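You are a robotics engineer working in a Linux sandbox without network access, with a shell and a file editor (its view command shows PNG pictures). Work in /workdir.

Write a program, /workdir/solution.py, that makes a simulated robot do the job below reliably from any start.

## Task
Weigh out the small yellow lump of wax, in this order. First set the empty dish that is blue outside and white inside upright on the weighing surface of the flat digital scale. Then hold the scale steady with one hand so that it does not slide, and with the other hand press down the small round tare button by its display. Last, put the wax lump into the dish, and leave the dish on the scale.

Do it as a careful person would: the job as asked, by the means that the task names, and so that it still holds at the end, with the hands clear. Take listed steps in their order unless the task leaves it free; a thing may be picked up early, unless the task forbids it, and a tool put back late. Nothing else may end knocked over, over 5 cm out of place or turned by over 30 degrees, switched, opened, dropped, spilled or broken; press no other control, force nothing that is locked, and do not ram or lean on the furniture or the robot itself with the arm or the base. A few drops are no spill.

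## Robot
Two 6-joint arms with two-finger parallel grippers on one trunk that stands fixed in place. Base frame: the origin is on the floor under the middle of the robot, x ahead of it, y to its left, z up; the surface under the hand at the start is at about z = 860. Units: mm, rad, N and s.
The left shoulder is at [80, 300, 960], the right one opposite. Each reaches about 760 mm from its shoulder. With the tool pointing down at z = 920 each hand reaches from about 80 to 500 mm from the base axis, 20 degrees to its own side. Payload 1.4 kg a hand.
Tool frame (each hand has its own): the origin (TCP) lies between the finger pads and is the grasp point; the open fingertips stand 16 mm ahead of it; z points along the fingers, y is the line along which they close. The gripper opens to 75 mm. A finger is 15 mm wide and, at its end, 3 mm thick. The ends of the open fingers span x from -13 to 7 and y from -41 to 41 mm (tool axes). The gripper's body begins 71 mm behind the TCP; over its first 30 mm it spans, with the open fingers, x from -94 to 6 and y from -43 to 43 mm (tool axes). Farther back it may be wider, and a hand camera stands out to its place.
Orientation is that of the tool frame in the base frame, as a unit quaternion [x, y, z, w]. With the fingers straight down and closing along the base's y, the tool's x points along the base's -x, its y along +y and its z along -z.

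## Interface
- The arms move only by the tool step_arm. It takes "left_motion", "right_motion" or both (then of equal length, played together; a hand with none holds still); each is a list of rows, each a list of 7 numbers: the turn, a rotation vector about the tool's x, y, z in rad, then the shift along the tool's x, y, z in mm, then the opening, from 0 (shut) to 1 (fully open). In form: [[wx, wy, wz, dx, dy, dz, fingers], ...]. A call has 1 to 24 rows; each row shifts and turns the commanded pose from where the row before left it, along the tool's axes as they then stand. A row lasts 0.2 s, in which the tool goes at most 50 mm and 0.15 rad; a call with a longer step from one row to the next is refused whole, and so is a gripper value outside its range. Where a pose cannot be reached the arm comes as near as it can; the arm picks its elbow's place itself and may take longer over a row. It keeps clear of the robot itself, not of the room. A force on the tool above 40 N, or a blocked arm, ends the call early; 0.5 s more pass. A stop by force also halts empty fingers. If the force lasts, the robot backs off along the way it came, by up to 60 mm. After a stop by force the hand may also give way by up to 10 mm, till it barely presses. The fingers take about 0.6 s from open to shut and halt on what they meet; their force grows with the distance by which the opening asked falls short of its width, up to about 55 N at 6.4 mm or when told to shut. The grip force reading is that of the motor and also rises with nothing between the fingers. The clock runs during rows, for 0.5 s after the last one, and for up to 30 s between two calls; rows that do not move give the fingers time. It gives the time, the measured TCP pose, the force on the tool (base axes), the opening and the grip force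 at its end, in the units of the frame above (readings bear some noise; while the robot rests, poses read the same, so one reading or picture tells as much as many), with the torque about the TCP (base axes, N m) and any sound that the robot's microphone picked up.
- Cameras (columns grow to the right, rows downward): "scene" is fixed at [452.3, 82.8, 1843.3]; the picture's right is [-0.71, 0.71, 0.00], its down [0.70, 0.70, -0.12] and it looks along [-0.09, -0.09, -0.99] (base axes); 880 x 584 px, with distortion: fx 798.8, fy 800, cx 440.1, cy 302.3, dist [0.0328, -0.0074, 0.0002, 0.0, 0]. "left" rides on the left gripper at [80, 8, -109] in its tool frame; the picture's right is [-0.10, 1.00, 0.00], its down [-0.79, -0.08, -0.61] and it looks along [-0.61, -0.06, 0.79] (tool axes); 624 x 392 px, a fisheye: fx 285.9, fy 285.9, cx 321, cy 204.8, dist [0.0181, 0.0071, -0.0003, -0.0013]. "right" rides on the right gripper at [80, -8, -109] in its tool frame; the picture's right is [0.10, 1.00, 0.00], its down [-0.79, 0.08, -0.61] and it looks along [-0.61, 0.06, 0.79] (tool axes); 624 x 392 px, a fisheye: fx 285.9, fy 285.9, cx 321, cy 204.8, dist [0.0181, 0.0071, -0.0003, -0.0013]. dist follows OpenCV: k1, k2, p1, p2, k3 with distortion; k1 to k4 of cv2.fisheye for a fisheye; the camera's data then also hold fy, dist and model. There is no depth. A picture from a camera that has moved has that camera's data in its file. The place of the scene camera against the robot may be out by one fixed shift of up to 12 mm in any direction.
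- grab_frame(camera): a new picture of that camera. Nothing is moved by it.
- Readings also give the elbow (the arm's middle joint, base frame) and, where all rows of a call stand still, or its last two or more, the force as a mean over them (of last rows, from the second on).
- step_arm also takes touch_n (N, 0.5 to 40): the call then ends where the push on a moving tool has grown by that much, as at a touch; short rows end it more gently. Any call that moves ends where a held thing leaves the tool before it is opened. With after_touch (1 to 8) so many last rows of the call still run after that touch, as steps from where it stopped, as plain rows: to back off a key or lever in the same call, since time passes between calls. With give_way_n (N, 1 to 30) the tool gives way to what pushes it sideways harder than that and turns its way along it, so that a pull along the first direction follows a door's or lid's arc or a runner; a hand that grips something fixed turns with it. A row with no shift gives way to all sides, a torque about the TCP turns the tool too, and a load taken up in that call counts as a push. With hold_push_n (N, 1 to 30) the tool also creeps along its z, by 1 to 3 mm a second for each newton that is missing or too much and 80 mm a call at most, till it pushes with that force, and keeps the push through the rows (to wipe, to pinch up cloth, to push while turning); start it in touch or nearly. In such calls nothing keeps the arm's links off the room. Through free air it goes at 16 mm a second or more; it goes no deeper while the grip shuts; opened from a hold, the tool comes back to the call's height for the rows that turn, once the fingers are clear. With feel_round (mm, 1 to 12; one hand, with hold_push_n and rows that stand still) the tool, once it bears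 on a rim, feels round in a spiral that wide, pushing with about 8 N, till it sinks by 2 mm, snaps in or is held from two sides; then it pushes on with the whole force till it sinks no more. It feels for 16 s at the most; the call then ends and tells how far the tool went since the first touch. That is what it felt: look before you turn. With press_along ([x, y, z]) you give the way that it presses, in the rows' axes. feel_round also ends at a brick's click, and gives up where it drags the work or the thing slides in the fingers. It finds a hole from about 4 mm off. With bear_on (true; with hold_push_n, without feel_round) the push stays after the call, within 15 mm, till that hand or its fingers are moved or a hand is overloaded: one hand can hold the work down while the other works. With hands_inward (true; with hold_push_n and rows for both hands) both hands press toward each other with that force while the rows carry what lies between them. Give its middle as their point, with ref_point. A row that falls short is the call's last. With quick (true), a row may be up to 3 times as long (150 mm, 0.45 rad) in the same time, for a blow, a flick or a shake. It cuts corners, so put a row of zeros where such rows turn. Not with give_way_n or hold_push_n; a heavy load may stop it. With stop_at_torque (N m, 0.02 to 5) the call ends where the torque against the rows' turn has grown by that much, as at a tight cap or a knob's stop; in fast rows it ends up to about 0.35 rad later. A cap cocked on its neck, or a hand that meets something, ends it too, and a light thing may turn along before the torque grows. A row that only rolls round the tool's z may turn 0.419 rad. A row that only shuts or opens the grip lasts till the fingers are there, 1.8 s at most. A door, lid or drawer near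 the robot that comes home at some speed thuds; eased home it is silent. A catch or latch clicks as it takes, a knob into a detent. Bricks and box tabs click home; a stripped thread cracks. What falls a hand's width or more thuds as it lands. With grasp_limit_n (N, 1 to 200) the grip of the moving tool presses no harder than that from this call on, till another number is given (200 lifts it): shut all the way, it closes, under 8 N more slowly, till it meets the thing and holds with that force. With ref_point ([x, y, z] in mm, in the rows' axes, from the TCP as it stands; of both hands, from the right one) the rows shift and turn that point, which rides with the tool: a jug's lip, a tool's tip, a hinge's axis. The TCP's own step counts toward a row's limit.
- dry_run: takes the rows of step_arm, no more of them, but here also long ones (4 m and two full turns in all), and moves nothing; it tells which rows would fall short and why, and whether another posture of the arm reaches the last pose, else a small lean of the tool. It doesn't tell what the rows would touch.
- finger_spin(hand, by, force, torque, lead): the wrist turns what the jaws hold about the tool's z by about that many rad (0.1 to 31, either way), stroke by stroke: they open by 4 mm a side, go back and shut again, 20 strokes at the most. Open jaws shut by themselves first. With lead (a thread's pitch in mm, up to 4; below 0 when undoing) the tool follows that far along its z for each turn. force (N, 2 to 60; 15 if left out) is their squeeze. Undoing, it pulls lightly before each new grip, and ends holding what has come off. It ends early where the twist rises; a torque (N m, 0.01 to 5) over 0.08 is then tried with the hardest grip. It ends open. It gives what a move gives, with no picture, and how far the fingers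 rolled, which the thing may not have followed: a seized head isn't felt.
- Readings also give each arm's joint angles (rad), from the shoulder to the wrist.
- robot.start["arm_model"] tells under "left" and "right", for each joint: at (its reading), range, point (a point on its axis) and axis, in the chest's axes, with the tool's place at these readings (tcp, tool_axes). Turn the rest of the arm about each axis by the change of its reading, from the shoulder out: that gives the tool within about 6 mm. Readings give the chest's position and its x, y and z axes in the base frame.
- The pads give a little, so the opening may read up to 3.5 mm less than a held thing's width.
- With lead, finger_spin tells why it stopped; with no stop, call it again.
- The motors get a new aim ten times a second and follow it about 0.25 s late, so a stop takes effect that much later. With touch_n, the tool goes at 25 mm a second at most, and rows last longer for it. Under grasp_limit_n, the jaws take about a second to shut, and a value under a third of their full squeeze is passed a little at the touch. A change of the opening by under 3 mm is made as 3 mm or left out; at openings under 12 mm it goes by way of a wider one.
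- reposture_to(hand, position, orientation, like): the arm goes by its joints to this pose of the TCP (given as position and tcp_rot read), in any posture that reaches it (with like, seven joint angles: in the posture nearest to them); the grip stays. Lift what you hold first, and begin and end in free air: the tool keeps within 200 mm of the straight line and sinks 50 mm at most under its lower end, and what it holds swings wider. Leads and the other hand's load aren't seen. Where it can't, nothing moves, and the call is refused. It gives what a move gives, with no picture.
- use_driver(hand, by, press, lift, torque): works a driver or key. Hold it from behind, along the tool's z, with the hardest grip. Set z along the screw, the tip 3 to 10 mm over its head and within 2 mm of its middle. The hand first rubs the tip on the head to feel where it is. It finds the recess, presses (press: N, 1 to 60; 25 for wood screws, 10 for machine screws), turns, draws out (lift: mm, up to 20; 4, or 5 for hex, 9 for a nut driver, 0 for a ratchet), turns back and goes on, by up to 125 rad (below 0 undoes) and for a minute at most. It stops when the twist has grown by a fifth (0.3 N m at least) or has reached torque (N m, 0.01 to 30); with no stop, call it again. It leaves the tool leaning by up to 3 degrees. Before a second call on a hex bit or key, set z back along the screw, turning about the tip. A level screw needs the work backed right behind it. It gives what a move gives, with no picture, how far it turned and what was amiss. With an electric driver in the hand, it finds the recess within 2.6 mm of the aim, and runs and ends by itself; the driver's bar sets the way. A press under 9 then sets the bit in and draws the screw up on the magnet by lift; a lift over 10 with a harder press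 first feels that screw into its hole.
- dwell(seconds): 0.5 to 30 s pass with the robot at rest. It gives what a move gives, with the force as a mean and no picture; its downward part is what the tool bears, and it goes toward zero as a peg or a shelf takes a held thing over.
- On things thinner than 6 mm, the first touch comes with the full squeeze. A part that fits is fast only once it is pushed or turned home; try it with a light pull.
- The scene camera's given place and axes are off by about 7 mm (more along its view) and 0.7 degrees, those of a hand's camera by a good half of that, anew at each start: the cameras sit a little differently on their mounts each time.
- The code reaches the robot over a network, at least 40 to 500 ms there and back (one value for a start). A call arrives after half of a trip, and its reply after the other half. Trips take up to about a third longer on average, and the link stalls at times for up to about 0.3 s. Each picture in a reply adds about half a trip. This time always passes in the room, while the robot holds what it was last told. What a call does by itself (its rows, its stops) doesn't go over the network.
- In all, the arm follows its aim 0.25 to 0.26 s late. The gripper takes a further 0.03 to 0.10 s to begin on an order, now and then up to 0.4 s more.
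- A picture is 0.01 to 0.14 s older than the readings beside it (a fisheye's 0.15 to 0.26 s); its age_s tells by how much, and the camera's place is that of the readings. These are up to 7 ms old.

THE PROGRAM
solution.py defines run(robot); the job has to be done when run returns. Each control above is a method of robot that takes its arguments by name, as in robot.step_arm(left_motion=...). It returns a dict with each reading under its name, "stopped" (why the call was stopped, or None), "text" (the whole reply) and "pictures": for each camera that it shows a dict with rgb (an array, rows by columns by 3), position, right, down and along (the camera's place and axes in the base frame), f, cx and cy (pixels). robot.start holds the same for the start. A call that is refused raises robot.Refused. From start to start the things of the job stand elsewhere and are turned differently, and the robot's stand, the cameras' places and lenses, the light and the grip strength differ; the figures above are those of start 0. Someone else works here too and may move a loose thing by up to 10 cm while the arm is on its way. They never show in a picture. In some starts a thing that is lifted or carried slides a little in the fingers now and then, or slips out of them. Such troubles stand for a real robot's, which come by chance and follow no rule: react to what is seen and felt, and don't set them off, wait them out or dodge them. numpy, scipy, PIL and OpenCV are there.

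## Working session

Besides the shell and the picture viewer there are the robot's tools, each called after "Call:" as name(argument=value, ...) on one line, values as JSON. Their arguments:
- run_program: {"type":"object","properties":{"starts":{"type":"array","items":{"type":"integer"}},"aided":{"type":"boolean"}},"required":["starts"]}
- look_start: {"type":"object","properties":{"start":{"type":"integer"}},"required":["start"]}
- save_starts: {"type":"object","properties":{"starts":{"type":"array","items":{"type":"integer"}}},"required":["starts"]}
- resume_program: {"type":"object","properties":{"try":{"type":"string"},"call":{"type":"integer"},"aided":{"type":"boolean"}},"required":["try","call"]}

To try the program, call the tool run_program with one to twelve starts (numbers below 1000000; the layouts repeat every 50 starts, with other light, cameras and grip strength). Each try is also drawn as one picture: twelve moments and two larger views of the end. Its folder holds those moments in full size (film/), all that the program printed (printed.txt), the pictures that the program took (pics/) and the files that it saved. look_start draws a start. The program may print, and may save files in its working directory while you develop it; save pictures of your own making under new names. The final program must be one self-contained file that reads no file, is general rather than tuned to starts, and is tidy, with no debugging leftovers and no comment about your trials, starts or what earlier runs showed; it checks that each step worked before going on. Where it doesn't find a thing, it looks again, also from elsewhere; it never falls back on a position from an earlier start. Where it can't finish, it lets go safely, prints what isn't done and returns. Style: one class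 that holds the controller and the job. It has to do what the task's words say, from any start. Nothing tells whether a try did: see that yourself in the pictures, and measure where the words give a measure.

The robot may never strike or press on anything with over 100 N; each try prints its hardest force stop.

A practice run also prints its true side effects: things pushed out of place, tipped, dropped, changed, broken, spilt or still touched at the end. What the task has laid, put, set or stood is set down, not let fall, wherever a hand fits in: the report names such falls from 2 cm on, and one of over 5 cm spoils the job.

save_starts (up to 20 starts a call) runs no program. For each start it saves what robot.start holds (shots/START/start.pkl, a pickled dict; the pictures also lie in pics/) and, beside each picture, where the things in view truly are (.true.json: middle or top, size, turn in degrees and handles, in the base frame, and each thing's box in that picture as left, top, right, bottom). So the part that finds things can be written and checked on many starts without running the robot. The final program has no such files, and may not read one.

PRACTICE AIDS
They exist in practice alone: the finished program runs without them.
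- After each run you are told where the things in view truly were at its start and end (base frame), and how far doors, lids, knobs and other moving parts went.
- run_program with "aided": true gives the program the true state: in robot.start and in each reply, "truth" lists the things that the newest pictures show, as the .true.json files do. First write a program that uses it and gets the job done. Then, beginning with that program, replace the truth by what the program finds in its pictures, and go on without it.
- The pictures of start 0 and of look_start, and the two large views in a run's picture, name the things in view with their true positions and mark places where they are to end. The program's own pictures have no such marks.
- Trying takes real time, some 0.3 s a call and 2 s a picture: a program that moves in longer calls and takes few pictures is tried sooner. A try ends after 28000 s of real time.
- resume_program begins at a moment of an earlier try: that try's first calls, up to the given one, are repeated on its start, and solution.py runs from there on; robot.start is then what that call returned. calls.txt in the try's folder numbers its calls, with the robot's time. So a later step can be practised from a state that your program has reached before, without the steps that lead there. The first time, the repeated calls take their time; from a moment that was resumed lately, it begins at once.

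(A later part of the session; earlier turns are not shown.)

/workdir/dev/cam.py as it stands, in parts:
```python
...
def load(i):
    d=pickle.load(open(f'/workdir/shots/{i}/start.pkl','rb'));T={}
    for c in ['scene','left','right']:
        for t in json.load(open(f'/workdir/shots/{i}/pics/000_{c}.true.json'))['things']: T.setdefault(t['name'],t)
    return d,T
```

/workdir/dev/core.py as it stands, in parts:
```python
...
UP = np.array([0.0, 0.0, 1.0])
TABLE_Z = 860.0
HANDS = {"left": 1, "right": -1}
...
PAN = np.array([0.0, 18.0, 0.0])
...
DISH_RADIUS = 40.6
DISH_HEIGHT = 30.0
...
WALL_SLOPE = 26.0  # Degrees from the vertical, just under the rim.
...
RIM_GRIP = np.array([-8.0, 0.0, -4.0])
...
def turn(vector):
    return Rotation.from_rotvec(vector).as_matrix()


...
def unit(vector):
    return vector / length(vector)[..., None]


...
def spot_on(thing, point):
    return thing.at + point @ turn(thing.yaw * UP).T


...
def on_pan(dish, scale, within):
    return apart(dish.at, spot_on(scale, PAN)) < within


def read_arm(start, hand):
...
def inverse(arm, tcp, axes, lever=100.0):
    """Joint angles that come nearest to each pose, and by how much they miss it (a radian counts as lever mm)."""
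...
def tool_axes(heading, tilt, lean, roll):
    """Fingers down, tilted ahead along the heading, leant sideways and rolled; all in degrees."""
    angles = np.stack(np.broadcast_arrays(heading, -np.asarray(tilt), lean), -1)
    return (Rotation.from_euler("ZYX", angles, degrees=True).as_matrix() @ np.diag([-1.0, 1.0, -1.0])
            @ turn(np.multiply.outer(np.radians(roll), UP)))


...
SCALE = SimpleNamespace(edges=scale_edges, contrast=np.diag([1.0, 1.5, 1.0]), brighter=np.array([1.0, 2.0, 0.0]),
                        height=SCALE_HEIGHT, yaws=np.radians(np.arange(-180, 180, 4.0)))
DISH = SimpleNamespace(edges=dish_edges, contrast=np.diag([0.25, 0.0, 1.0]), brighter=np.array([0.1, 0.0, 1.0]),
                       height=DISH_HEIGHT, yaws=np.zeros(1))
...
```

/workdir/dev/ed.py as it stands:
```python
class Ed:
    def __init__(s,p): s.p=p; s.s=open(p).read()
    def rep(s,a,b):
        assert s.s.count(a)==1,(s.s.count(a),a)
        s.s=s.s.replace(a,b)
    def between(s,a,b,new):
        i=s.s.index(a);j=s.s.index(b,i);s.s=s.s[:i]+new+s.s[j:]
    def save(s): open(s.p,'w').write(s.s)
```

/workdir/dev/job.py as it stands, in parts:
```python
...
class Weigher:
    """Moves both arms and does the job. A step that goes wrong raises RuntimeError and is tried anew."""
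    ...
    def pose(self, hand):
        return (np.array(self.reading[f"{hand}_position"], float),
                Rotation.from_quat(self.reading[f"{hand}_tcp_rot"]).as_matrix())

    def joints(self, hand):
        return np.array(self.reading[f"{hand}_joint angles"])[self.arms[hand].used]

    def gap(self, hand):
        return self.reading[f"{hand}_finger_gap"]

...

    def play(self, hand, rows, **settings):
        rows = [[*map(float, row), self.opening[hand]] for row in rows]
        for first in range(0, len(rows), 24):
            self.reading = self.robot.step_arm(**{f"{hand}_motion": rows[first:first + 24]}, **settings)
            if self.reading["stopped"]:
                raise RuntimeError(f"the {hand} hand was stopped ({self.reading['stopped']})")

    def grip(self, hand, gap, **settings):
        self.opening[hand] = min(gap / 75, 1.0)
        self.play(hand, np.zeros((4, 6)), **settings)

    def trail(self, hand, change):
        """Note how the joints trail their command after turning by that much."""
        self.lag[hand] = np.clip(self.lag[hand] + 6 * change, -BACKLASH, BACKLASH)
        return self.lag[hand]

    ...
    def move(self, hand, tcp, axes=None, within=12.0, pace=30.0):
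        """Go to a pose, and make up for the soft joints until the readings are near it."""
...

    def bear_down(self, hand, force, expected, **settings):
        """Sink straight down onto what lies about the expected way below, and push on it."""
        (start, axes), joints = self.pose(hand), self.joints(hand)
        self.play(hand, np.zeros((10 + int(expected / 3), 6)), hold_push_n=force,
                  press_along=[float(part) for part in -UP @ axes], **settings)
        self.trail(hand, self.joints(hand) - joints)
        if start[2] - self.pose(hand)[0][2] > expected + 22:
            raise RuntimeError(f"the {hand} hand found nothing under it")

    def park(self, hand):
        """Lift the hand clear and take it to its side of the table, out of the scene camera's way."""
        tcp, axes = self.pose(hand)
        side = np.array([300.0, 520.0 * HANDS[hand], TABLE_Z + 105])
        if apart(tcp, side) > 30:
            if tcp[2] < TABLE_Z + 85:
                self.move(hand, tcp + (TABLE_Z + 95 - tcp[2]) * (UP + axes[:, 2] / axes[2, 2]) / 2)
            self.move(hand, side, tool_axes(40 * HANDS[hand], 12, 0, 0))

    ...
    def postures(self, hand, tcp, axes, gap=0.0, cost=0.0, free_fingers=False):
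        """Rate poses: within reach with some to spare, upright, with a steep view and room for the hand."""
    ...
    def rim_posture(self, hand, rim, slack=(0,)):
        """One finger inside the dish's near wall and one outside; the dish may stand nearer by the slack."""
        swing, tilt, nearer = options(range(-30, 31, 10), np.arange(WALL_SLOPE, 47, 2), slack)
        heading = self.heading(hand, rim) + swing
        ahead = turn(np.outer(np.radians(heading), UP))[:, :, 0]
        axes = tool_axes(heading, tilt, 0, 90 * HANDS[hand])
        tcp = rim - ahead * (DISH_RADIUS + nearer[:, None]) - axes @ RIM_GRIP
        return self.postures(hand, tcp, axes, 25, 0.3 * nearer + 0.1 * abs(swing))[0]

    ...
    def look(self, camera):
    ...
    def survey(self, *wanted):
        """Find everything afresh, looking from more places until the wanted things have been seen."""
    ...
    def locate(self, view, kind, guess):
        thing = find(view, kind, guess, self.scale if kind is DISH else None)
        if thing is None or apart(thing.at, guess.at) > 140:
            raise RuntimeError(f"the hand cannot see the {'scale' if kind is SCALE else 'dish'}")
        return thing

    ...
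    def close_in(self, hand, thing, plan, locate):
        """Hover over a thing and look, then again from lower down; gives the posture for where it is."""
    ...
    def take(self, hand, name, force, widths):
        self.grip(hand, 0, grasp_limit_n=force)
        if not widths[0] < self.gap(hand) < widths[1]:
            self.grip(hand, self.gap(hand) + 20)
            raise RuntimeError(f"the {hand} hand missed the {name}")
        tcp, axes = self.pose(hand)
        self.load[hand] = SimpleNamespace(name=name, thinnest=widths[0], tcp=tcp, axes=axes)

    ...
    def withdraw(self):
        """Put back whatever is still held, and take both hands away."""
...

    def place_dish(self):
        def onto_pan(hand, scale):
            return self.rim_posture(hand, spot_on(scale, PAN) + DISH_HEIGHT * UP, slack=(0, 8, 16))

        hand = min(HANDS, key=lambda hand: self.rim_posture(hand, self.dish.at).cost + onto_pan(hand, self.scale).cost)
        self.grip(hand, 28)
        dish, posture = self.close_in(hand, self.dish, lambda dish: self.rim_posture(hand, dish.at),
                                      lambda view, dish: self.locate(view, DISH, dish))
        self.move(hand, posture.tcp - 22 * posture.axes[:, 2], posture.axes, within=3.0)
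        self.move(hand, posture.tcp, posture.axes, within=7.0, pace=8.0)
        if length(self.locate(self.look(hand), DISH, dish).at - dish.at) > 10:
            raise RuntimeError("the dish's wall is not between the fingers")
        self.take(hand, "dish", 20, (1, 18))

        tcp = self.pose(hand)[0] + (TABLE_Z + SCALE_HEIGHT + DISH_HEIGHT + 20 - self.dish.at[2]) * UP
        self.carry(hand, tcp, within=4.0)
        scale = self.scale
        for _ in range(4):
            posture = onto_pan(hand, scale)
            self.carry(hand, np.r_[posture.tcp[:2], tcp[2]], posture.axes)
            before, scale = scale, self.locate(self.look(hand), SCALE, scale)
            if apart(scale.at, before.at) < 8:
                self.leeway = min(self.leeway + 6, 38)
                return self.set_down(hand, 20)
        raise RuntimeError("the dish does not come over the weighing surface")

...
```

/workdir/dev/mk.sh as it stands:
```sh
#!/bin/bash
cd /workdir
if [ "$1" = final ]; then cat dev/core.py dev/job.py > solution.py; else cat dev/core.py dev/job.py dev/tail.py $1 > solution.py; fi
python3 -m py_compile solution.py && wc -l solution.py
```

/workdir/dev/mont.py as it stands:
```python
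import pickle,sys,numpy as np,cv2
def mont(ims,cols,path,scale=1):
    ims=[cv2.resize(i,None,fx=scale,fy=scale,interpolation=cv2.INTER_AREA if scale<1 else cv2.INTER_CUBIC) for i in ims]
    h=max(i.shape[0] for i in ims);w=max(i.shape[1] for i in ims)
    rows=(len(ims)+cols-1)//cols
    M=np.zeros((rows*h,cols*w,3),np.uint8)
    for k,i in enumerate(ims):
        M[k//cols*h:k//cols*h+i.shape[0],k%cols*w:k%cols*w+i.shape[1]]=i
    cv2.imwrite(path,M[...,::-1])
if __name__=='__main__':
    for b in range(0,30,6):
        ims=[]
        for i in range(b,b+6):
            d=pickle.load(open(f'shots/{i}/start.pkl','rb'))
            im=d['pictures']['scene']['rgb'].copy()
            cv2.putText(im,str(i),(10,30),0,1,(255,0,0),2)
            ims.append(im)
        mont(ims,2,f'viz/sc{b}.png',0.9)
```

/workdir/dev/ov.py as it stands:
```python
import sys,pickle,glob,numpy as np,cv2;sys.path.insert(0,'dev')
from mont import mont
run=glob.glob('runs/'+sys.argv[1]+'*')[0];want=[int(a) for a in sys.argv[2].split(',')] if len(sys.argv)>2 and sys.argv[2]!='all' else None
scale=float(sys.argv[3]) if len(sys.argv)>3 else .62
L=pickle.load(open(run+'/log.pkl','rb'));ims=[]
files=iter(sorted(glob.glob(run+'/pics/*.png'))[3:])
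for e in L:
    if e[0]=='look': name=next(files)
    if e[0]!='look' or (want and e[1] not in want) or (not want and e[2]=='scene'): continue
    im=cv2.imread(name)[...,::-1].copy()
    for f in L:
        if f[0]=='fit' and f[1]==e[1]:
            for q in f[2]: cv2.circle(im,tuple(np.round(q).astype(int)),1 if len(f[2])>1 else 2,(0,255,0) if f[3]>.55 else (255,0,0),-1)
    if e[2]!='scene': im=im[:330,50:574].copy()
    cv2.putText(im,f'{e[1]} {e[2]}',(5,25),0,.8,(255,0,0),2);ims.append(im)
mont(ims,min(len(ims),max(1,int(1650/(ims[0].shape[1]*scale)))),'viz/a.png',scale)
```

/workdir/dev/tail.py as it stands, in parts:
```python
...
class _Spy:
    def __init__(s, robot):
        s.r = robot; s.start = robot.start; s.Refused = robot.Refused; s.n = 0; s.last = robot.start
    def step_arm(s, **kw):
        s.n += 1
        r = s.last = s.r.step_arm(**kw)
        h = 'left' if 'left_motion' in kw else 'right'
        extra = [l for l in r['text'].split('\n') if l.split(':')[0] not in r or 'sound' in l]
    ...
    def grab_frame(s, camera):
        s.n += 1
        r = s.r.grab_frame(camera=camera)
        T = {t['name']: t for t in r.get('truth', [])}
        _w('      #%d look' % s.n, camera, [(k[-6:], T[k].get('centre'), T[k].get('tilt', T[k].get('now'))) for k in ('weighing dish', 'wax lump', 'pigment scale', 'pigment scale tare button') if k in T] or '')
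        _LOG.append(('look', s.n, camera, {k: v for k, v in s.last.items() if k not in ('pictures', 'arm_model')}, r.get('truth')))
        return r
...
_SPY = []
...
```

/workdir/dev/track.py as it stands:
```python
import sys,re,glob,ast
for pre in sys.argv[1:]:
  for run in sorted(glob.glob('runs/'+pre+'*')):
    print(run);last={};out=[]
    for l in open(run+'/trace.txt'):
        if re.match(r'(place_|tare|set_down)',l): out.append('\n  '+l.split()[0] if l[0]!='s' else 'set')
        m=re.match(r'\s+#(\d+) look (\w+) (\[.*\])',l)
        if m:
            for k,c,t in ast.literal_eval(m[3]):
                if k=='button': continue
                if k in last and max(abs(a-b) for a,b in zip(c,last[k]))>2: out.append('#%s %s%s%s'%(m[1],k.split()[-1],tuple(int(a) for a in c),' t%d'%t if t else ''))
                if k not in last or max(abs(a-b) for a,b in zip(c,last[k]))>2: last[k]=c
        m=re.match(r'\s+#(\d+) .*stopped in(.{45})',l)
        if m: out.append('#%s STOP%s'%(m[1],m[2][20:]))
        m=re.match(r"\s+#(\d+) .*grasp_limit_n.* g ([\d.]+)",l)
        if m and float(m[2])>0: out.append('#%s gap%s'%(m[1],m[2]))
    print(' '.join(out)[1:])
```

```bash
cd /workdir; python3 dev/track.py 017; grep -v '    move\|fit SC\|tip in\|has_dish\|text_w\|find_wax\|rim_post' runs/017_start61/trace.txt | sed 's/, (.x lump.*//; s/the commanded pose.*//' | cut -c1-170 | sed -n 1,150p | grep -v 'fit DISH.*share=0\.[0-6]'
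```

```text
runs/017_start58
  place_dish #15 gap11.0 #23 dish(620, 0, 914) t3 set #29 dish(627, -3, 893) 
  tare 
  place_wax #73 gap16.0 #83 lump(634, -82, 932) t4 #86 lump(622, -7, 926) t6 set #94 lump(635, 1, 891)
runs/017_start61
  place_dish #15 gap9.2 #19 STOPthe held thing left the t #23 dish(676, 25, 875) 
  place_dish #29 dish(741, 49, 875) 
  place_dish #44 dish(753, 41, 875) #49 dish(741, 51, 875) 
  place_dish #58 dish(745, 49, 875) #59 gap15.3 #60 STOPthe held thing left the t set #70 dish(764, 45, 875) 
  place_dish #82 dish(767, 44, 875) #83 STOPthe held thing left the t #87 dish(803, 19, 875) 
  place_dish #100 dish(809, 10, 876) t2 #107 dish(812, 4, 877) t4 
  place_dish 
  place_dish 
  place_dish 
  place_dish
runs/017_start65
  place_dish #15 gap10.9 #22 dish(599, -56, 911) t3 set #28 dish(604, -61, 893) 
  tare 
  place_wax #71 gap14.9 #79 lump(619, -145, 925) t2 #82 lump(604, -63, 925) t3 set #91 lump(609, -59, 891)
runs/017_start68
  place_dish #15 gap6.3 #23 dish(509, -185, 914) t14 #26 dish(496, -175, 914) t12 set #32 dish(498, -180, 893) 
  tare 
  place_wax #68 gap15.0 #78 lump(534, -258, 926) t17 #81 lump(503, -185, 925) t18 set #88 lump(503, -180, 891)
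runs/017_start69
  place_dish #15 gap3.2 #21 dish(454, -164, 917) t8 set #27 dish(459, -161, 893) 
  tare 
  place_wax #65 gap15.2 #71 lump(544, -174, 931) t5 #74 lump(462, -165, 928) t20 set #80 dish(458, -155, 893) #80 lump(461, -155, 891)
runs/017_start78
  place_dish #15 gap11.2 #22 dish(630, -5, 914) t15 set #28 dish(632, -9, 893) 
  tare 
  place_wax #66 gap15.1 #74 lump(591, -81, 929) t49 #78 lump(648, 10, 921) t54 #80 lump(630, -4, 924) t49 set #88 lump(637, -7, 891)
  camera_shift  -> [-0.6  1.6 -0.7]
  camera_shift  -> [-6.2 -0.3  4.1]
withdraw 
      #1 t2.0 l 6  [393.7 301.  953.5] F [ 0.  -1.  -2.3] g 75.1 0.1  
      #2 t5.5 l 14  [302.2 521.8 964.7] F [ 0.  -0.8  0. ] g 75.1 0.1  
      #3 t7.4 r 6  [ 396.2 -298.4  953.7] F [-1.1  0.  -0.4] g 75.1 0.1  
      #4 t10.9 r 14  [ 299.9 -519.7  964.7] F [-2.6  1.7 -2.1] g 75.1 0.0  
survey scale dish 
      #5 look scene [('g dish', [606.0, 182.0, 875.0], 0)
  fit DISH -> <at=[617.5 191.6 901.9] yaw=0.00 mark=0.89 share=1.00>
  fit DISH -> <at=[ 885.5 -140.8  885.1] yaw=0.00 mark=0.50 share=0.78>
place_dish 
      #6 t16.7 l 4  [303.1 522.5 965. ] F [-0.4 -2.1 -0.3] g 27.9 0.1  
      #7 t22.2 l 24  [487.4 292.6 959.7] F [-5.8  1.2 -2.1] g 27.9 0.0  
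      #8 t25.5 l 13  [549.4 216.3 957.1] F [-5.3  1.5 -1.4] g 27.9 0.1  
      #9 look left [('g dish', [606.0, 182.0, 875.0], 0)
  fit DISH -> <at=[612.7 180.1 881. ] yaw=0.00 mark=0.84 share=1.00>
      #10 t27.8 l 5  [563.8 199.7 908.9] F [0.1 0.9 1.8] g 27.9 0.0  
      #11 look left [('g dish', [606.0, 182.0, 875.0], 0)
  fit DISH -> <at=[612.9 180.4 883.4] yaw=0.00 mark=0.82 share=1.00>
      #12 t29.7 l 3  [565.5 198.  896.5] F [-4.   1.8 -1.2] g 27.9 0.0  
      #13 t31.6 l 6  [576.9 195.8 882.3] F [-4.8  1.4  0.5] g 27.9 0.0  
      #14 look left [('g dish', [606.0, 182.0, 875.0], 0)
  fit DISH -> <at=[613.2 181.9 884.2] yaw=0.00 mark=0.78 share=1.00>
      #15 t34.9 l 4 {'grasp_limit_n': 20} [577.8 195.5 880.2] F [-2.2  0.1  0.9] g 9.2 34.3  
      #16 t36.8 l 6  [573.1 197.2 908.5] F [ 1.   0.2 -3.2] g 9.2 34.2  
      #17 t38.2 l 3  [577.6 194.3 920.1] F [-1.3  1.4 -3. ] g 9.2 34.4  
      #18 t40.6 l 8  [575.1 130.7 923.2] F [-4.4  2.8 -2.3] g 9.2 34.2  
      #19 t42.8 l 8  [577.8  63.4 926.7] F [ 2.2 -1.   1.5] g 0.0 32.5 stopped in row 8 (left hand): the held thing left the tool; 
withdraw 
      #20 t44.3 l 4  [568.5  69.7 952.1] F [ 4.5 -2.7 -0.5] g 0.0 33.2  
      #21 t49.8 l 24  [385.8 373.  959.4] F [ 5.1 -0.4  1.4] g 0.0 32.8  
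      #22 t53.7 l 16  [299.9 518.6 963.2] F [-2.6 -3.5 -1.6] g 0.0 33.6  
survey scale dish 
      #23 look scene [('g dish', [676.0, 25.0, 875.0], 0)
  fit DISH -> <at=[687.4  32.4 900.8] yaw=0.00 mark=0.88 share=1.00>
  fit DISH -> <at=[ 884.6 -140.7  886.2] yaw=0.00 mark=0.50 share=0.76>
place_dish 
      #24 t59.4 r 4  [ 300.7 -520.9  965.6] F [-0.1  0.2  0. ] g 28.2 0.1  
      #25 t65.0 r 24  [ 488.  -226.9  958.7] F [-6.2 -2.4 -1.4] g 28.2 0.1  
      #26 t69.4 r 19  [611.9 -39.8 960.4] F [-6.1 -2.2  0.3] g 28.2 0.0  
      #27 look right [('g dish', [676.0, 25.0, 875.0], 0)
  fit DISH -> <at=[672.8  33.3 898.6] yaw=0.00 mark=0.83 share=1.00>
      #28 t71.8 r 5  [627.7 -12.9 925.6] F [-6.6 -4.8 -0.8] g 28.2 0.1  
      #29 look right [('g dish', [741.0, 49.0, 875.0], 0)
  fit DISH -> <at=[736.8  56.4 900.6] yaw=0.00 mark=0.83 share=0.97>
withdraw 
      #30 t75.0 r 4  [616.9 -21.6 947.7] F [ 3.   1.8 -0.3] g 28.2 0.1  
      #31 t80.5 r 24  [ 424.6 -327.8  961.9] F [ 5.7 -0.3  1.6] g 28.2 0.1  
      #32 t85.0 r 19  [ 301.8 -523.5  967. ] F [-3.   3.3 -1.6] g 28.2 0.1  
survey scale dish 
      #33 look scene [('g dish', [741.0, 49.0, 875.0], 0)
  fit DISH -> <at=[755.2  56.4 898.7] yaw=0.00 mark=0.88 share=1.00>
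  fit DISH -> <at=[ 885.8 -140.9  884.6] yaw=0.00 mark=0.51 share=0.78>
place_dish 
      #34 t91.0 l 4  [300.4 519.9 963.8] F [ 0.  -1.   0.3] g 27.9 0.1  
      #35 t96.6 l 24  [541.1 256.2 961.9] F [-4.8  1.2 -0.6] g 27.9 0.1  
      #36 t100.7 l 17  [668.2 118.7 963.8] F [-6.5  2.3 -2.3] g 27.9 0.0  
      #37 look left [('g dish', [741.0, 49.0, 875.0], 0)
  fit DISH -> <at=[750.3  43.3 876.2] yaw=0.00 mark=0.78 share=0.86>
      #38 t103.3 l 6  [695.   86.2 903.9] F [-7.9  3.3  1.1] g 27.9 0.0  
      #39 look left [('g dish', [741.0, 49.0, 875.0], 0)
  fit DISH -> <at=[750.7  45.2 881.2] yaw=0.00 mark=0.65 share=0.82>
      #40 t105.3 l 3  [709.4  78.  894.1] F [-7.8  3.3 -0.1] g 27.9 0.0  
      #41 t107.2 l 6  [725.2  72.3 889.6] F [-5.8  3.4  1.1] g 27.9 0.0  
      #42 t108.9 l 5  [726.   71.  888.4] F [-2.9  1.5  3.4] g 27.9 0.0  
      #43 t110.5 l 4  [722.7  69.6 875.2] F [-3.2  1.1  2.2] g 28.2 0.8  
      #44 look left [('g dish', [753.0, 41.0, 875.0], 0)
  fit DISH -> <at=[769.4  28.4 876.4] yaw=0.00 mark=0.58 share=0.83>
withdraw 
      #45 t113.2 l 7  [683.2  90.  933.5] F [11.6 -5.2 -0.1] g 27.9 0.1  
      #46 t114.7 l 4  [683.1  92.1 949.9] F [ 7.4 -2.6  0.2] g 27.9 0.1  
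      #47 t120.3 l 24  [433.1 371.9 961.7] F [-1.3 -1.3 -1.8] g 27.9 0.1  
      #48 t124.4 l 17  [301.3 519.2 964.2] F [-2.1 -2.2  0. ] g 27.9 0.0  
survey scale dish 
      #49 look scene [('g dish', [741.0, 51.0, 875.0], 0)
  fit DISH -> <at=[754.8  58.4 899.5] yaw=0.00 mark=0.89 share=1.00>
  fit DISH -> <at=[ 885.  -140.8  885.8] yaw=0.00 mark=0.51 share=0.80>
place_dish 
      #50 t130.2 l 4  [301.2 519.4 964.2] F [-1.6 -2.1 -0.9] g 27.9 0.0  
      #51 t135.7 l 24  [540.4 259.3 962.4] F [-5.7  1.7 -1.2] g 27.9 0.0  
      #52 t139.8 l 17  [669.7 122.1 963.9] F [-6.4  2.4 -1.1] g 27.9 0.1  
      #53 look left [('g dish', [741.0, 51.0, 875.0], 0)
  fit DISH -> <at=[750.4  45.4 877.3] yaw=0.00 mark=0.77 share=0.88>
      #54 t142.4 l 6  [696.8  88.2 906.5] F [-9.1  3.8 -0.4] g 27.9 0.0  
      #55 look left [('g dish', [741.0, 51.0, 875.0], 0)
  fit DISH -> <at=[750.9  47.2 881.1] yaw=0.00 mark=0.65 share=0.80>
      #56 t144.3 l 3  [706.4  81.  892.2] F [-12.5   4.6  -0.6] g 27.9 0.0  
      #57 t146.2 l 6  [723.4  73.3 880.5] F [0.1 0.4 1.4] g 27.9 0.0  
      #58 look left [('g dish', [745.0, 49.0, 875.0], 0)
  fit DISH -> <at=[756.   45.6 883.9] yaw=0.00 mark=0.54 share=0.73>
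      #59 t150.3 l 4 {'grasp_limit_n': 20} [723.  73. 880.] F [-1.5  1.   1.2] g 15.3 17.4  
      #60 t152.2 l 6  [714.6  76.7 883.1] F [-2.2  1.4 -0.9] g 3.1 20.2 stopped in row 4 (left hand): the held thing left the tool; 
withdraw 
      #61 t153.7 l 4  [714.6  76.7 883.1] F [-1.9  1.2 -0.3] g 3.1 19.7  
      #62 t155.1 l 3  [721.8  73.8 877.1] F [-5.1  2.5  1. ] g 3.1 20.0  
      #63 t156.6 l 4  [720.2  73.5 877.8] F [ 1.7  0.6 -3.5] g 3.1 19.7  
      #64 t158.2 l 4  [722.7  74.1 900.6] F [ 3.  -1.2 -2.1] g 3.1 19.7  
set_down left 15 
bear_down left 1 15 
      #65 t161.9 l 15 {'hold_push_n': 1} [725.7  72.7 876. ] F [-7.6  3.6 -1. ] g 3.1 19.5  
      #66 t163.8 l 4  [728.6  71.2 878.2] F [-5.1  2.2 -0.4] g 18.4 0.4  
      #67 t165.9 l 7  [689.9  92.2 957.6] F [ 5.8 -3.3 -0.8] g 18.4 0.1  
      #68 t171.4 l 24  [439.8 376.2 968.4] F [6.8 2.1 1.9] g 18.4 0.1  
      #69 t175.5 l 17  [303.3 525.6 972. ] F [-2.9 -2.5 -1.3] g 18.4 0.1  
survey scale dish 
      #70 look scene [('g dish', [764.0, 45.0, 875.0], 0)
  fit DISH -> <at=[778.3  52.4 900. ] yaw=0.00 mark=0.79 share=0.98>
  fit DISH -> <at=[ 885.3 -140.8  885.3] yaw=0.00 mark=0.49 share=0.73>
place_dish 
      #71 t181.5 l 4  [303.2 526.  972.1] F [-2.8 -2.7 -0.9] g 28.2 0.1  
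      #72 t187.1 l 24  [558.3 255.1 965.4] F [ 0.2 -0.2  0.2] g 28.2 0.0  
      #73 t191.2 l 17  [691.7 116.5 960. ] F [-7.6  2.5 -1.1] g 28.2 0.0  
      #74 look left [('g dish', [764.0, 45.0, 875.0], 0)
  fit DISH -> <at=[772.1  40.1 875.9] yaw=0.00 mark=0.71 share=0.85>
      #75 t193.8 l 6  [720.2  79.9 911.8] F [ 1.1 -0.2  2. ] g 28.2 0.1  
      #76 t195.2 l 3  [712.4  85.6 885.8] F [-11.8   4.7  -0.9] g 28.2 0.0  
      #77 t196.5 l 3  [718.5  80.3 901.5] F [-6.7  3.2 -1.8] g 28.2 0.0  
      #78 look left [('g dish', [764.0, 45.0, 875.0], 0)
  fit DISH -> <at=[771.4  45.6 886.9] yaw=0.00 mark=0.63 share=0.83>
      #79 t198.5 l 3  [729.8  77.4 913.5] F [-3.9  2.1 -0.1] g 28.2 0.0  
      #80 t199.8 l 3  [729.7  78.8 901.3] F [-3.3  0.6  1. ] g 28.2 0.2  
      #81 t201.7 l 6  [743.   69.6 890.4] F [-5.2  2.4  2.8] g 28.2 0.0  
      #82 look left [('g dish', [767.0, 44.0, 875.0], 0)
  fit DISH -> <at=[779.   41.2 882.7] yaw=0.00 mark=0.69 share=0.91>
      #83 t205.0 l 4 {'grasp_limit_n': 20} [742.2  69.5 882.9] F [-1.7  0.6  0.5] g 0.0 21.9 stopped in row 3 (left hand): the held thing left the tool; 
withdraw 
      #84 t207.1 l 7  [699.   95.4 948.4] F [ 4.  -2.3 -0.7] g 0.0 22.8  
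      #85 t212.8 l 24  [439.  375.5 965.7] F [ 5.3 -0.3  1.3] g 0.0 22.0  
      #86 t216.9 l 17  [302.3 525.5 971.1] F [-0.3 -1.  -0.6] g 0.0 22.0  
survey scale dish 
      #87 look scene [('g dish', [803.0, 19.0, 875.0], 0)
  fit DISH -> <at=[816.9  24.8 901.1] yaw=0.00 mark=0.71 share=0.91>
  fit DISH -> <at=[ 885.2 -140.8  885.5] yaw=0.00 mark=0.51 share=0.78>
place_dish 
      #88 t223.0 l 4  [302.2 525.  971.2] F [-2.5 -2.4 -1.9] g 27.9 0.1  
      #89 t228.6 l 24  [583.3 241.6 966.1] F [-8.8  2.6 -1.9] g 27.9 0.1  
      #90 t232.7 l 17  [735.1  88.3 958.8] F [-2.1 -0.3 -0.4] g 27.9 0.1  
```

View /workdir/runs/017_start61/film.png

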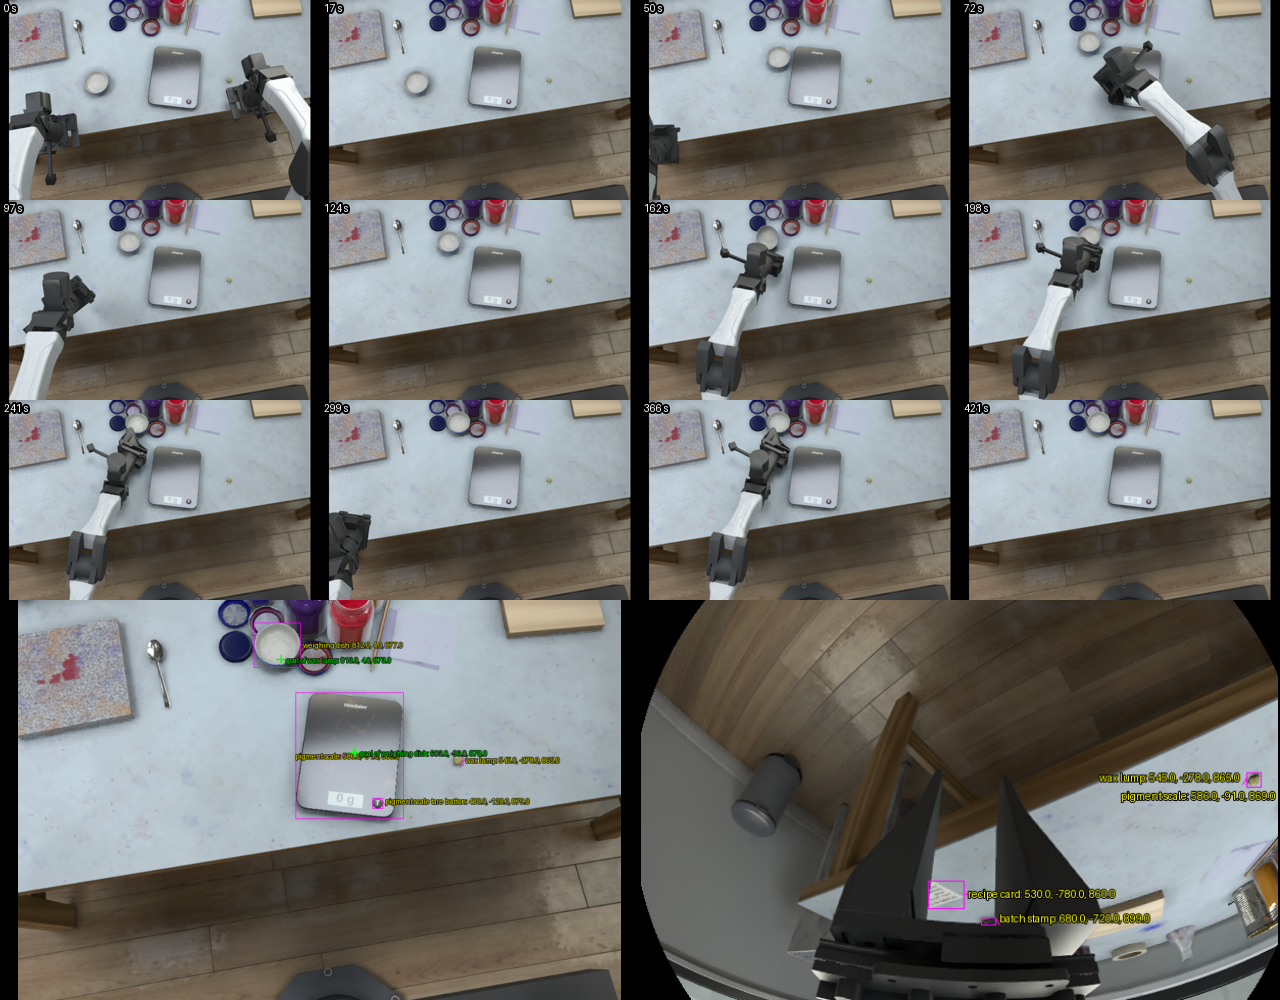

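```bash
cd /workdir; cat > dev/t20.py <<'E'
import sys,pickle;sys.path.insert(0,'dev')
exec(open('dev/core.py').read()+open('dev/job.py').read())
from cam import load
np.set_printoptions(precision=1,suppress=True,linewidth=200)
L=pickle.load(open(sys.argv[1]+'/log.pkl','rb'));hand=sys.argv[2];a,b=int(sys.argv[3]),int(sys.argv[4])
d,T=load(11);arm=read_arm(d,hand)
r0=d
cmd=None
for e in L:
    if e[0]!='step' or hand+'_motion' not in e[2]: continue
    r=e[3];here=np.array(r[hand+'_position']);R=Rotation.from_quat(r[hand+'_tcp_rot']).as_matrix()
    if cmd is None: cmd=(np.array(d[hand+'_position']),Rotation.from_quat(d[hand+'_tcp_rot']).as_matrix())
    p,A=cmd
    for row in e[2][hand+'_motion']:
        p=p+A@row[3:6];A=A@turn(np.array(row[:3]))
    if r['stopped'] or 'hold_push_n' in e[2]: p,A=here,R
    cmd=(p,A)
    if a<=e[1]<=b:
        q,_=inverse(arm,np.array([p,here]),np.array([A,R]),40.)
        print(e[1],here,'cmd-meas',p-here,'q',q[1]*1000,'lag',(q[0]-q[1])*1000)
E
python3 dev/t20.py runs/017_start61 left 35 58
python3 - <<'E'
import sys;sys.path.insert(0,'/workdir/dev')
exec(open('/workdir/dev/core.py').read()+open('/workdir/dev/job.py').read())
from cam import load
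d,T=load(8);arm=read_arm(d,'left')
for tilt in range(26,62,5):
    r=np.arange(380,800,2.);g=np.c_[arm.pivots[0][0]+r,arm.pivots[0][1]+0*r,890+0*r];ax=tool_axes(0*r,tilt,0,90)
    _,m=inverse(arm,g-[DISH_RADIUS,0,0]-ax@RIM_GRIP,ax);print(tilt,int(r[m<.3].max(initial=0)),end=' | ')
print()
print(sorted(int(min(np.hypot(*(np.array(load(i)[1]['weighing dish']['centre'][:2])-[80,s])) for s in (300,-300))) for i in range(30)))
E
```

```text
35 [541.1 256.2 961.9] cmd-meas [ 2.4 -2.  -0.3] q [ 174.1  377.9 1557.9  605.7 1598.1 -943.6] lag [ 1.2  5.2 -3.9 -6.8 -6.5 -5.5]
36 [668.2 118.7 963.8] cmd-meas [ 1.7 -4.  -2.8] q [  324.    763.9  1132.7   437.1  1440.6 -1689.3] lag [  3.4  14.1 -13.2   0.4  -6.  -10.7]
38 [695.   86.2 903.9] cmd-meas [ 0.8 -3.7 -4.2] q [  360.   1001.5   927.5   426.7  1451.6 -1698.2] lag [  4.6  11.9  -3.5 -10.9  -0.3  -1.8]
40 [709.4  78.  894.1] cmd-meas [-1.3 -3.5 -5.7] q [  363.3  1099.6   788.7   451.9  1449.4 -1691.6] lag [ 3.5 11.5 -6.3  2.  -7.9  9.3]
41 [725.2  72.3 889.6] cmd-meas [ -4.2  -3.4 -16.9] q [  363.5  1197.4   640.1   468.1  1452.  -1688.1] lag [ 6.7 23.1  0.   4.3 -0.1 11. ]
42 [726.   71.  888.4] cmd-meas [ -8.4  -3.5 -26.9] q [  366.   1199.7   645.8   452.2  1456.8 -1683.1] lag [ 7.2 29.2  8.3 16.6 -7.6  7.4]
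43 [722.7  69.6 875.2] cmd-meas [ -9.6  -2.9 -23.3] q [  367.7  1218.7   640.1   466.4  1449.2 -1684.8] lag [  6.   20.2  12.4  23.8 -11.3  -2.5]
45 [683.2  90.  933.5] cmd-meas [-3.2  1.9  4.6] q [  355.4   932.6   921.3   523.5  1430.5 -1695.2] lag [ -1.7 -19.9  15.9   7.8  -2.8  -3.3]
46 [683.1  92.1 949.9] cmd-meas [ 1.2  2.1 11.4] q [  355.7   892.6   953.7   496.7  1442.8 -1691.7] lag [ -3.1 -19.    4.7  -7.6   1.7   2.3]
47 [433.1 371.9 961.7] cmd-meas [-3.4 -0.7  1.4] q [-131.2  178.9 1722.7  817.8 1602.9 -398.7] lag [ -2.3 -13.5   9.6   3.8  -5.3   6.1]
48 [301.3 519.2 964.2] cmd-meas [-1.   0.5 -0.2] q [-748.2  169.2 1689.1 1062.8 1536.8  -46.2] lag [ -5.3  11.3 -12.9  15.6  -3.3   2.1]
50 [301.2 519.4 964.2] cmd-meas [-0.9  0.3 -0.2] q [-748.8  169.4 1688.8 1062.9 1536.7  -46.8] lag [ -4.6  11.1 -12.7  15.5  -3.2   2.7]
51 [540.4 259.3 962.4] cmd-meas [ 3.6 -2.6 -0.3] q [ 164.4  372.8 1561.8  607.1 1586.6 -949.8] lag [ 3.3  9.4 -8.9 -7.8 -2.3  0. ]
52 [669.7 122.1 963.9] cmd-meas [ 0.5 -3.9 -2.9] q [  315.8   770.1  1116.8   453.5  1431.9 -1693.6] lag [ 4.6  7.9 -1.8 -6.6 -3.3 -4. ]
54 [696.8  88.2 906.5] cmd-meas [-1.3 -3.9 -4.8] q [  355.9   994.6   939.2   407.2  1450.2 -1689.6] lag [ 7.1  7.9  1.3 -5.5  3.6  4.4]
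56 [706.4  81.  892.2] cmd-meas [-0.7 -3.6 -5.3] q [  360.7  1084.6   818.2   446.7  1449.3 -1687.2] lag [  5.8  18.2 -21.4  13.3   1.6   3.1]
57 [723.4  73.3 880.5] cmd-meas [-1.9 -3.4 -7.7] q [  362.7  1208.7   640.1   475.9  1450.5 -1688.9] lag [ 6.7 12.1  0.  -3.6  4.7  5. ]
26 648 | 31 670 | 36 690 | 41 708 | 46 726 | 51 742 | 56 758 | 61 770 | 
[361, 378, 383, 413, 422, 423, 424, 425, 429, 429, 430, 432, 443, 459, 471, 478, 489, 503, 506, 507, 512, 539, 548, 576, 588, 590, 598, 599, 614, 681]
```

```bash
cd /workdir; python3 - <<'E'
import pickle,numpy as np
np.set_printoptions(precision=3,suppress=True,linewidth=200)
L=pickle.load(open('runs/017_start61/log.pkl','rb'))
for e in L:
    if e[0]=='step' and (38<=e[1]<=43 or 54<=e[1]<=60 or 79<=e[1]<=83): print(e[1],np.array(e[3]['left_joint angles']),np.round(np.sum(np.array(e[2]['left_motion'])[:,3:6],0),1),[l for l in e[3]['text'].split('\n') if 'short' in l or 'reach' in l])
E
python3 dev/ov.py 017_start61 14,39,44,58,78,82 1.0
```

```text
38 [ 0.36   0.998  0.     0.934  0.421  1.45  -1.698] [-15.3 -17.9  70.1] []
40 [ 0.363  1.1    0.     0.787  0.454  1.45  -1.689] [-0.6  2.2 18.4] []
41 [ 0.365  1.206  0.     0.62   0.485  1.454 -1.686] [ 1.8 -1.6 20.9] []
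42 [ 0.367  1.199  0.     0.646  0.452  1.457 -1.682] [-2.9 -9.6  6.1] []
43 [ 0.368  1.22   0.     0.637  0.469  1.449 -1.686] [-2.8 -9.3  4.4] []
54 [ 0.356  0.993  0.     0.941  0.407  1.45  -1.689] [-17.  -16.2  69. ] []
56 [ 0.361  1.084  0.     0.819  0.447  1.449 -1.688] [-0.8 -2.1 19.1] []
57 [ 0.363  1.223  0.     0.602  0.508  1.452 -1.688] [ 1.6  2.2 22.3] []
59 [ 0.363  1.227  0.     0.597  0.511  1.45  -1.688] [0. 0. 0.] []
60 [ 0.361  1.169  0.     0.682  0.506  1.445 -1.689] [  1.8  36.8 -32.4] []
79 [ 0.351  1.159  0.     0.653  0.454  1.438 -1.695] [6.9 7.2 8.1] []
80 [ 0.351  1.187  0.     0.627  0.475  1.443 -1.696] [  2.1 -14.4   7.4] []
81 [ 0.354  1.234  0.     0.635  0.34   1.438 -1.698] [-4.4 -1.  23. ] []
83 [ 0.354  1.241  0.     0.649  0.328  1.436 -1.698] [0. 0. 0.] []
```

View /workdir/viz/a.png

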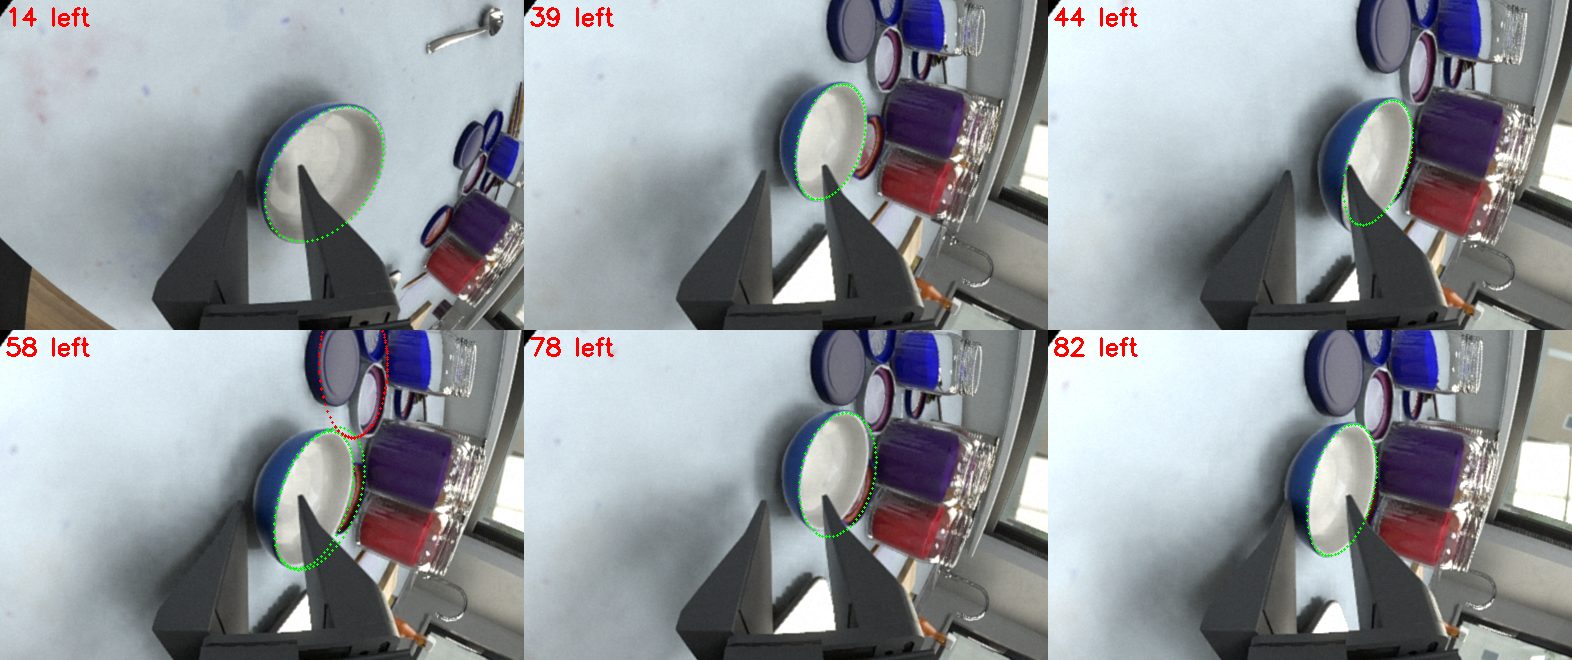

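```bash
cd /workdir; python3 - <<'E'
import sys;sys.path.insert(0,'dev')
from ed import Ed
j=Ed('dev/job.py')
j.between('    def play(self','    def grip(self','''    def play(self, hand, rows, **settings):
        """Play the rows; gives False if they were cut short because a held thing settled in the fingers."""
        rows = [[*map(float, row), self.opening[hand]] for row in rows]
        for first in range(0, len(rows), 24):
            self.reading = self.robot.step_arm(**{f"{hand}_motion": rows[first:first + 24]}, **settings)
            stop = self.reading["stopped"]
            if stop and "held thing" in stop and self.gap(hand) > 1:
                return False
            if stop:
                raise RuntimeError(f"the {hand} hand was stopped ({stop})")
        return True

''')
j.between('    def bear_down(self','    def park(self','''    def bear_down(self, hand, force, expected, way=-UP, **settings):
        """Sink onto what lies about the expected distance along the way, and push on it."""
        (start, axes), joints = self.pose(hand), self.joints(hand)
        rows, along = np.zeros((10 + int(expected / 3), 6)), [float(part) for part in way @ axes]
        for _ in range(2):
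            if self.play(hand, rows, hold_push_n=force, press_along=along, **settings):
                break
        self.trail(hand, self.joints(hand) - joints)
        if (self.pose(hand)[0] - start) @ way > expected + 22:
            raise RuntimeError(f"the {hand} hand found nothing under it")

''')
j.rep('np.arange(WALL_SLOPE, 47, 2)','np.arange(WALL_SLOPE, 59, 2)')
j.rep('self.postures(hand, tcp, axes, 25, 0.3 * nearer','self.postures(hand, tcp, axes, 42, 0.3 * nearer')
j.between('    def place_dish(self','        tcp = self.pose(hand)[0] + (TABLE_Z + SCALE','''    def take_dish(self, hand):
        """Slide the fingers over the dish's wall till the outer one meets the ground, check, and shut them."""
        self.grip(hand, 42)
        dish, posture = self.close_in(hand, self.dish, lambda dish: self.rim_posture(hand, dish.at),
                                      lambda view, dish: self.locate(view, DISH, dish))
        along = posture.axes[:, 2]
        self.move(hand, posture.tcp - 22 * along, posture.axes, within=3.0)
        self.bear_down(hand, 1, 26, way=along)
        rim = self.locate(self.look(hand), DISH, dish).at - DISH_RADIUS * unit(along * [1, 1, 0])
        tcp, axes = self.pose(hand)
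        if np.abs((rim - tcp) @ axes - RIM_GRIP).max() > 16:
            raise RuntimeError("the dish's wall is not between the fingers")
        self.take(hand, "dish", 20, (1, 20))

    def place_dish(self):
        def onto_pan(hand, scale):
            return self.rim_posture(hand, spot_on(scale, PAN) + DISH_HEIGHT * UP, slack=(0, 8, 16))

        hand = min(HANDS, key=lambda hand: self.rim_posture(hand, self.dish.at).cost + onto_pan(hand, self.scale).cost)
        self.take_dish(hand)

''')
j.save()
E
cat > dev/exp9.py <<'E'

def run(robot):
    _SPY.append(_Spy(robot)); W=Weigher(_SPY[0])
    for k in range(4):
        try:
            W.withdraw(); W.survey("scale","dish")
            if on_pan(W.dish,W.scale,28): break
            W.place_dish()
        except RuntimeError as e: print(str(e)[:90])
    _pickle.dump(_LOG, open('log.pkl', 'wb'))
E
dev/mk.sh dev/exp9.py; sed -n 30,36p runs/017_start61/calls.txt | cut -c1-120
```

```text
1061 solution.py
30 75.0 s step_arm
31 80.5 s step_arm
32 85.0 s step_arm
33 85.2 s grab_frame
34 91.0 s step_arm
35 96.6 s step_arm
36 100.7 s step_arm
```

Call:
resume_program(try="017_start61", call=32, aided=true)

```text
start 61: the program crashed; ended at 85 s after 0 calls; force stops 0; side effects: none; picture: runs/018_start61/film.png
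truly, at the start (base frame, mm): weighing dish middle [606.0, 182.0, 875.0], turned 166.0 degrees; pigment scale pan top [603.0, -96.0, 878.0], turned -106.0 degrees; pigment scale middle [586.0, -91.0, 869.0], turned -106.0 degrees; pigment scale tare button middle [488.0, -120.0, 879.0], slid to -0.0 (shut 0.0, open 2.0); wax lump middle [545.0, -278.0, 865.0], turned -53.0 degrees; white tissue middle [797.0, -274.0, 861.0], its own corners [[768.0, -200.0, 861.0], [727.0, -312.0, 860.0], [825.0, -348.0, 860.0], [866.0, -236.0, 862.0]], 100% lying open; lilac tissue middle [799.0, -253.0, 860.0], its own corners [[777.0, -176.0, 860.0], [726.0, -284.0, 860.0], [821.0, -329.0, 860.0], [872.0, -221.0, 860.0]], 100% lying open; porcelain muller middle [735.0, 560.0, 911.0], turned -90.0 degrees; granite grinding slab middle [815.0, 385.0, 870.0], turned -87.0 degrees; pigment spoon middle [800.0, 225.0, 867.0], turned 5.0 degrees; pencil middle [821.0, -192.0, 863.0], turned 157.0 degrees
truly, at the end (base frame, mm): weighing dish middle [741.0, 49.0, 875.0], turned 169.0 degrees; pigment scale pan top [603.0, -96.0, 878.0], turned -106.0 degrees; pigment scale middle [586.0, -91.0, 869.0], turned -106.0 degrees; pigment scale tare button middle [488.0, -120.0, 879.0], slid to -0.0 (shut 0.0, open 2.0); wax lump middle [545.0, -278.0, 865.0], turned -53.0 degrees; mortar middle [586.0, 710.0, 905.0], turned -60.0 degrees; recipe card middle [530.0, -780.0, 860.0], its own corners [[488.0, -719.0, 860.0], [497.0, -846.0, 860.0], [572.0, -841.0, 860.0], [563.0, -714.0, 860.0]], 100% lying open; batch stamp middle [680.0, -720.0, 899.0], turned -90.0 degrees; porcelain muller middle [735.0, 560.0, 911.0], turned -90.0 degrees
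truly, parts that move: pigment scale tare button slides from 0 (shut) to 2 (open) mm: -0 at the start, -0 to -0 on the way, -0 at the end
Traceback (most recent call last):
  File "solution.py", line 1054, in run
    _SPY.append(_Spy(robot)); W=Weigher(_SPY[0])
                                ~~~~~~~^^^^^^^^^
  File "solution.py", line 517, in __init__
    self.hand_view(hand, robot.start["pictures"][hand])
                         ~~~~~~~~~~~~~~~~~~~~~~~^^^^^^
KeyError: 'left'
```

```bash
cd /workdir; cat dev/exp_pre.py | head -30; head -20 dev/exp7.py
```

```text
def run(robot):
    x=X(robot);T=x.T
    def az(h,p): return np.arctan2(p[1]-(300 if h=='left' else -300),p[0]-60)
    def u(a): return np.array([np.cos(a),np.sin(a),0])
    def tilt(h,p,a,t0,roll=0):
        for t in range(t0,60,2):
            if all(x.arms[h].ik(p+u(a)*10+[0,0,dz],toolR(a,D(t),roll))[1]<.5 for dz in (0,40)): return D(t)
    def exact(h,p,R,g,tag):
        x.go(h,p,R,g,'.')
        for k in range(2): x.go(h,x.cmd[h][0]+.7*(p-x.pose(h)[0]),R,g,tag if k else '.')
    def extra(r): return [l for l in r['text'].split('\n') if l.split(':')[0] not in r or 'sound' in l]
    def push(h,R,g,n,rows=12,**kw):
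        r=x.r=robot.step_arm(**{h+'_motion':[[0,0,0,0,0,0,g]]*rows},hold_push_n=n,press_along=list(map(float,R.T@-Z)),**kw)
        print('PUSH',h,r[h+'_position'],r[h+'_force'],r['time_s'],r['stopped'],extra(r),[t['now'] for t in r['truth'] if 'now' in t]);x.cmd[h]=(x.pose(h)[0]-Z*10,R)
    Z=np.array([0,0,1.])
    park={h:(np.array([300,s*520,965.]),toolR(s*D(40),D(12))) for h,s in(('left',1),('right',-1))}
    for h in park: x.go(h,x.cmd[h][0]+Z*70,x.cmd[h][1],1,'up'); x.go(h,*park[h],1,'park')
    r=x.snap('scene','park')
    for t in r['truth']: T[t['name']]=t
    dish=np.array(T['weighing dish']['centre']); wax=np.array(T['wax lump']['centre']); s=T['pigment scale']
    S=lambda a,b: np.array(s['centre'])+rv([0,0,D(s['yaw'])])@[a,b,9]

def run(robot):
    _SPY.append(_Spy(robot)); W=Weigher(_SPY[0]); W.withdraw(); W.survey("scale","dish")
    hand='left'
    def truth():
        r=robot.grab_frame(camera=hand); t=[t for t in r['truth'] if 'weighing dish' in t['name']][0]
        tcp,axes=W.pose(hand); return '%s t%d g%.1f'%(((np.array(t['centre'])-tcp)@axes-ref).round(),t['tilt'],W.gap(hand))
    W.grip(hand,28); dish=W.dish
    for depth,force in [(-3,25),(0,25),(3,25),(6,25),(0,45),(3,45),(0,12),(3,12)]:
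      try:
        dish, posture = W.close_in(hand, dish, lambda dish: W.rim_posture(hand, dish.at), lambda view, dish: W.locate(view, DISH, dish))
        tcp=posture.tcp+depth*posture.axes[:,2]
        W.move(hand, tcp - 22 * posture.axes[:, 2], posture.axes, within=3.0)
        W.move(hand, tcp, posture.axes, within=7.0, pace=8.0)
        v=W.look(hand);d=W.locate(v,DISH,dish);e=v.tip-d.at
        r=robot.grab_frame(camera=hand); t=[t for t in r['truth'] if 'weighing dish' in t['name']][0]; p,axes=W.pose(hand); ref=(np.array(t['centre'])-p)@axes
        print(depth,force,'r%.1f z%.1f'%(length(e[:2]),e[2]),'yaw',t['yaw'],end=' | ')
        W.grip(hand,0,grasp_limit_n=force); print(truth(),end=' | ')
        W.rise(hand,25); print(truth(),end=' | ')
        W.rise(hand,10);W.rise(hand,-10);W.grip(hand,0);robot.dwell(seconds=6); print(truth())
```

```bash
cd /workdir; python3 - <<'E'
import sys;sys.path.insert(0,'dev')
from ed import Ed
t=Ed('dev/tail.py')
t.rep('''s.n = 0; s.last = robot.start
''','''s.n = 0; s.last = robot.start
        if 'left' not in robot.start['pictures']:
            r = robot.step_arm(left_motion=[[0] * 6 + [1]] * 4, right_motion=[[0] * 6 + [1]] * 4)
            s.start = s.last = {**robot.start, **r, 'pictures': {h: robot.grab_frame(camera=h)['pictures'][h] for h in HANDS}}
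''')
t.save()
o=Ed('dev/ov.py')
o.rep("files=iter(sorted(glob.glob(run+'/pics/*.png'))[3:])","files=sorted(glob.glob(run+'/pics/*.png'));files=iter(files[len(files)-sum(e[0]=='look' for e in L):])")
o.save()
E
dev/mk.sh dev/exp9.py
cat > dev/tr.sh <<'E'
#!/bin/bash
grep -v '    move\|fit SC\|tip in\|has_dish\|text_w\|rim_post\|pinch_post\|camera_sh\|fit DISH.*share=0\.[0-5]' runs/$1*/trace.txt | sed 's/, (. scale.*//; s/the commanded pose.*//; s/^ *//' | cut -c1-150
E
chmod +x dev/tr.sh
```

```text
1064 solution.py
```

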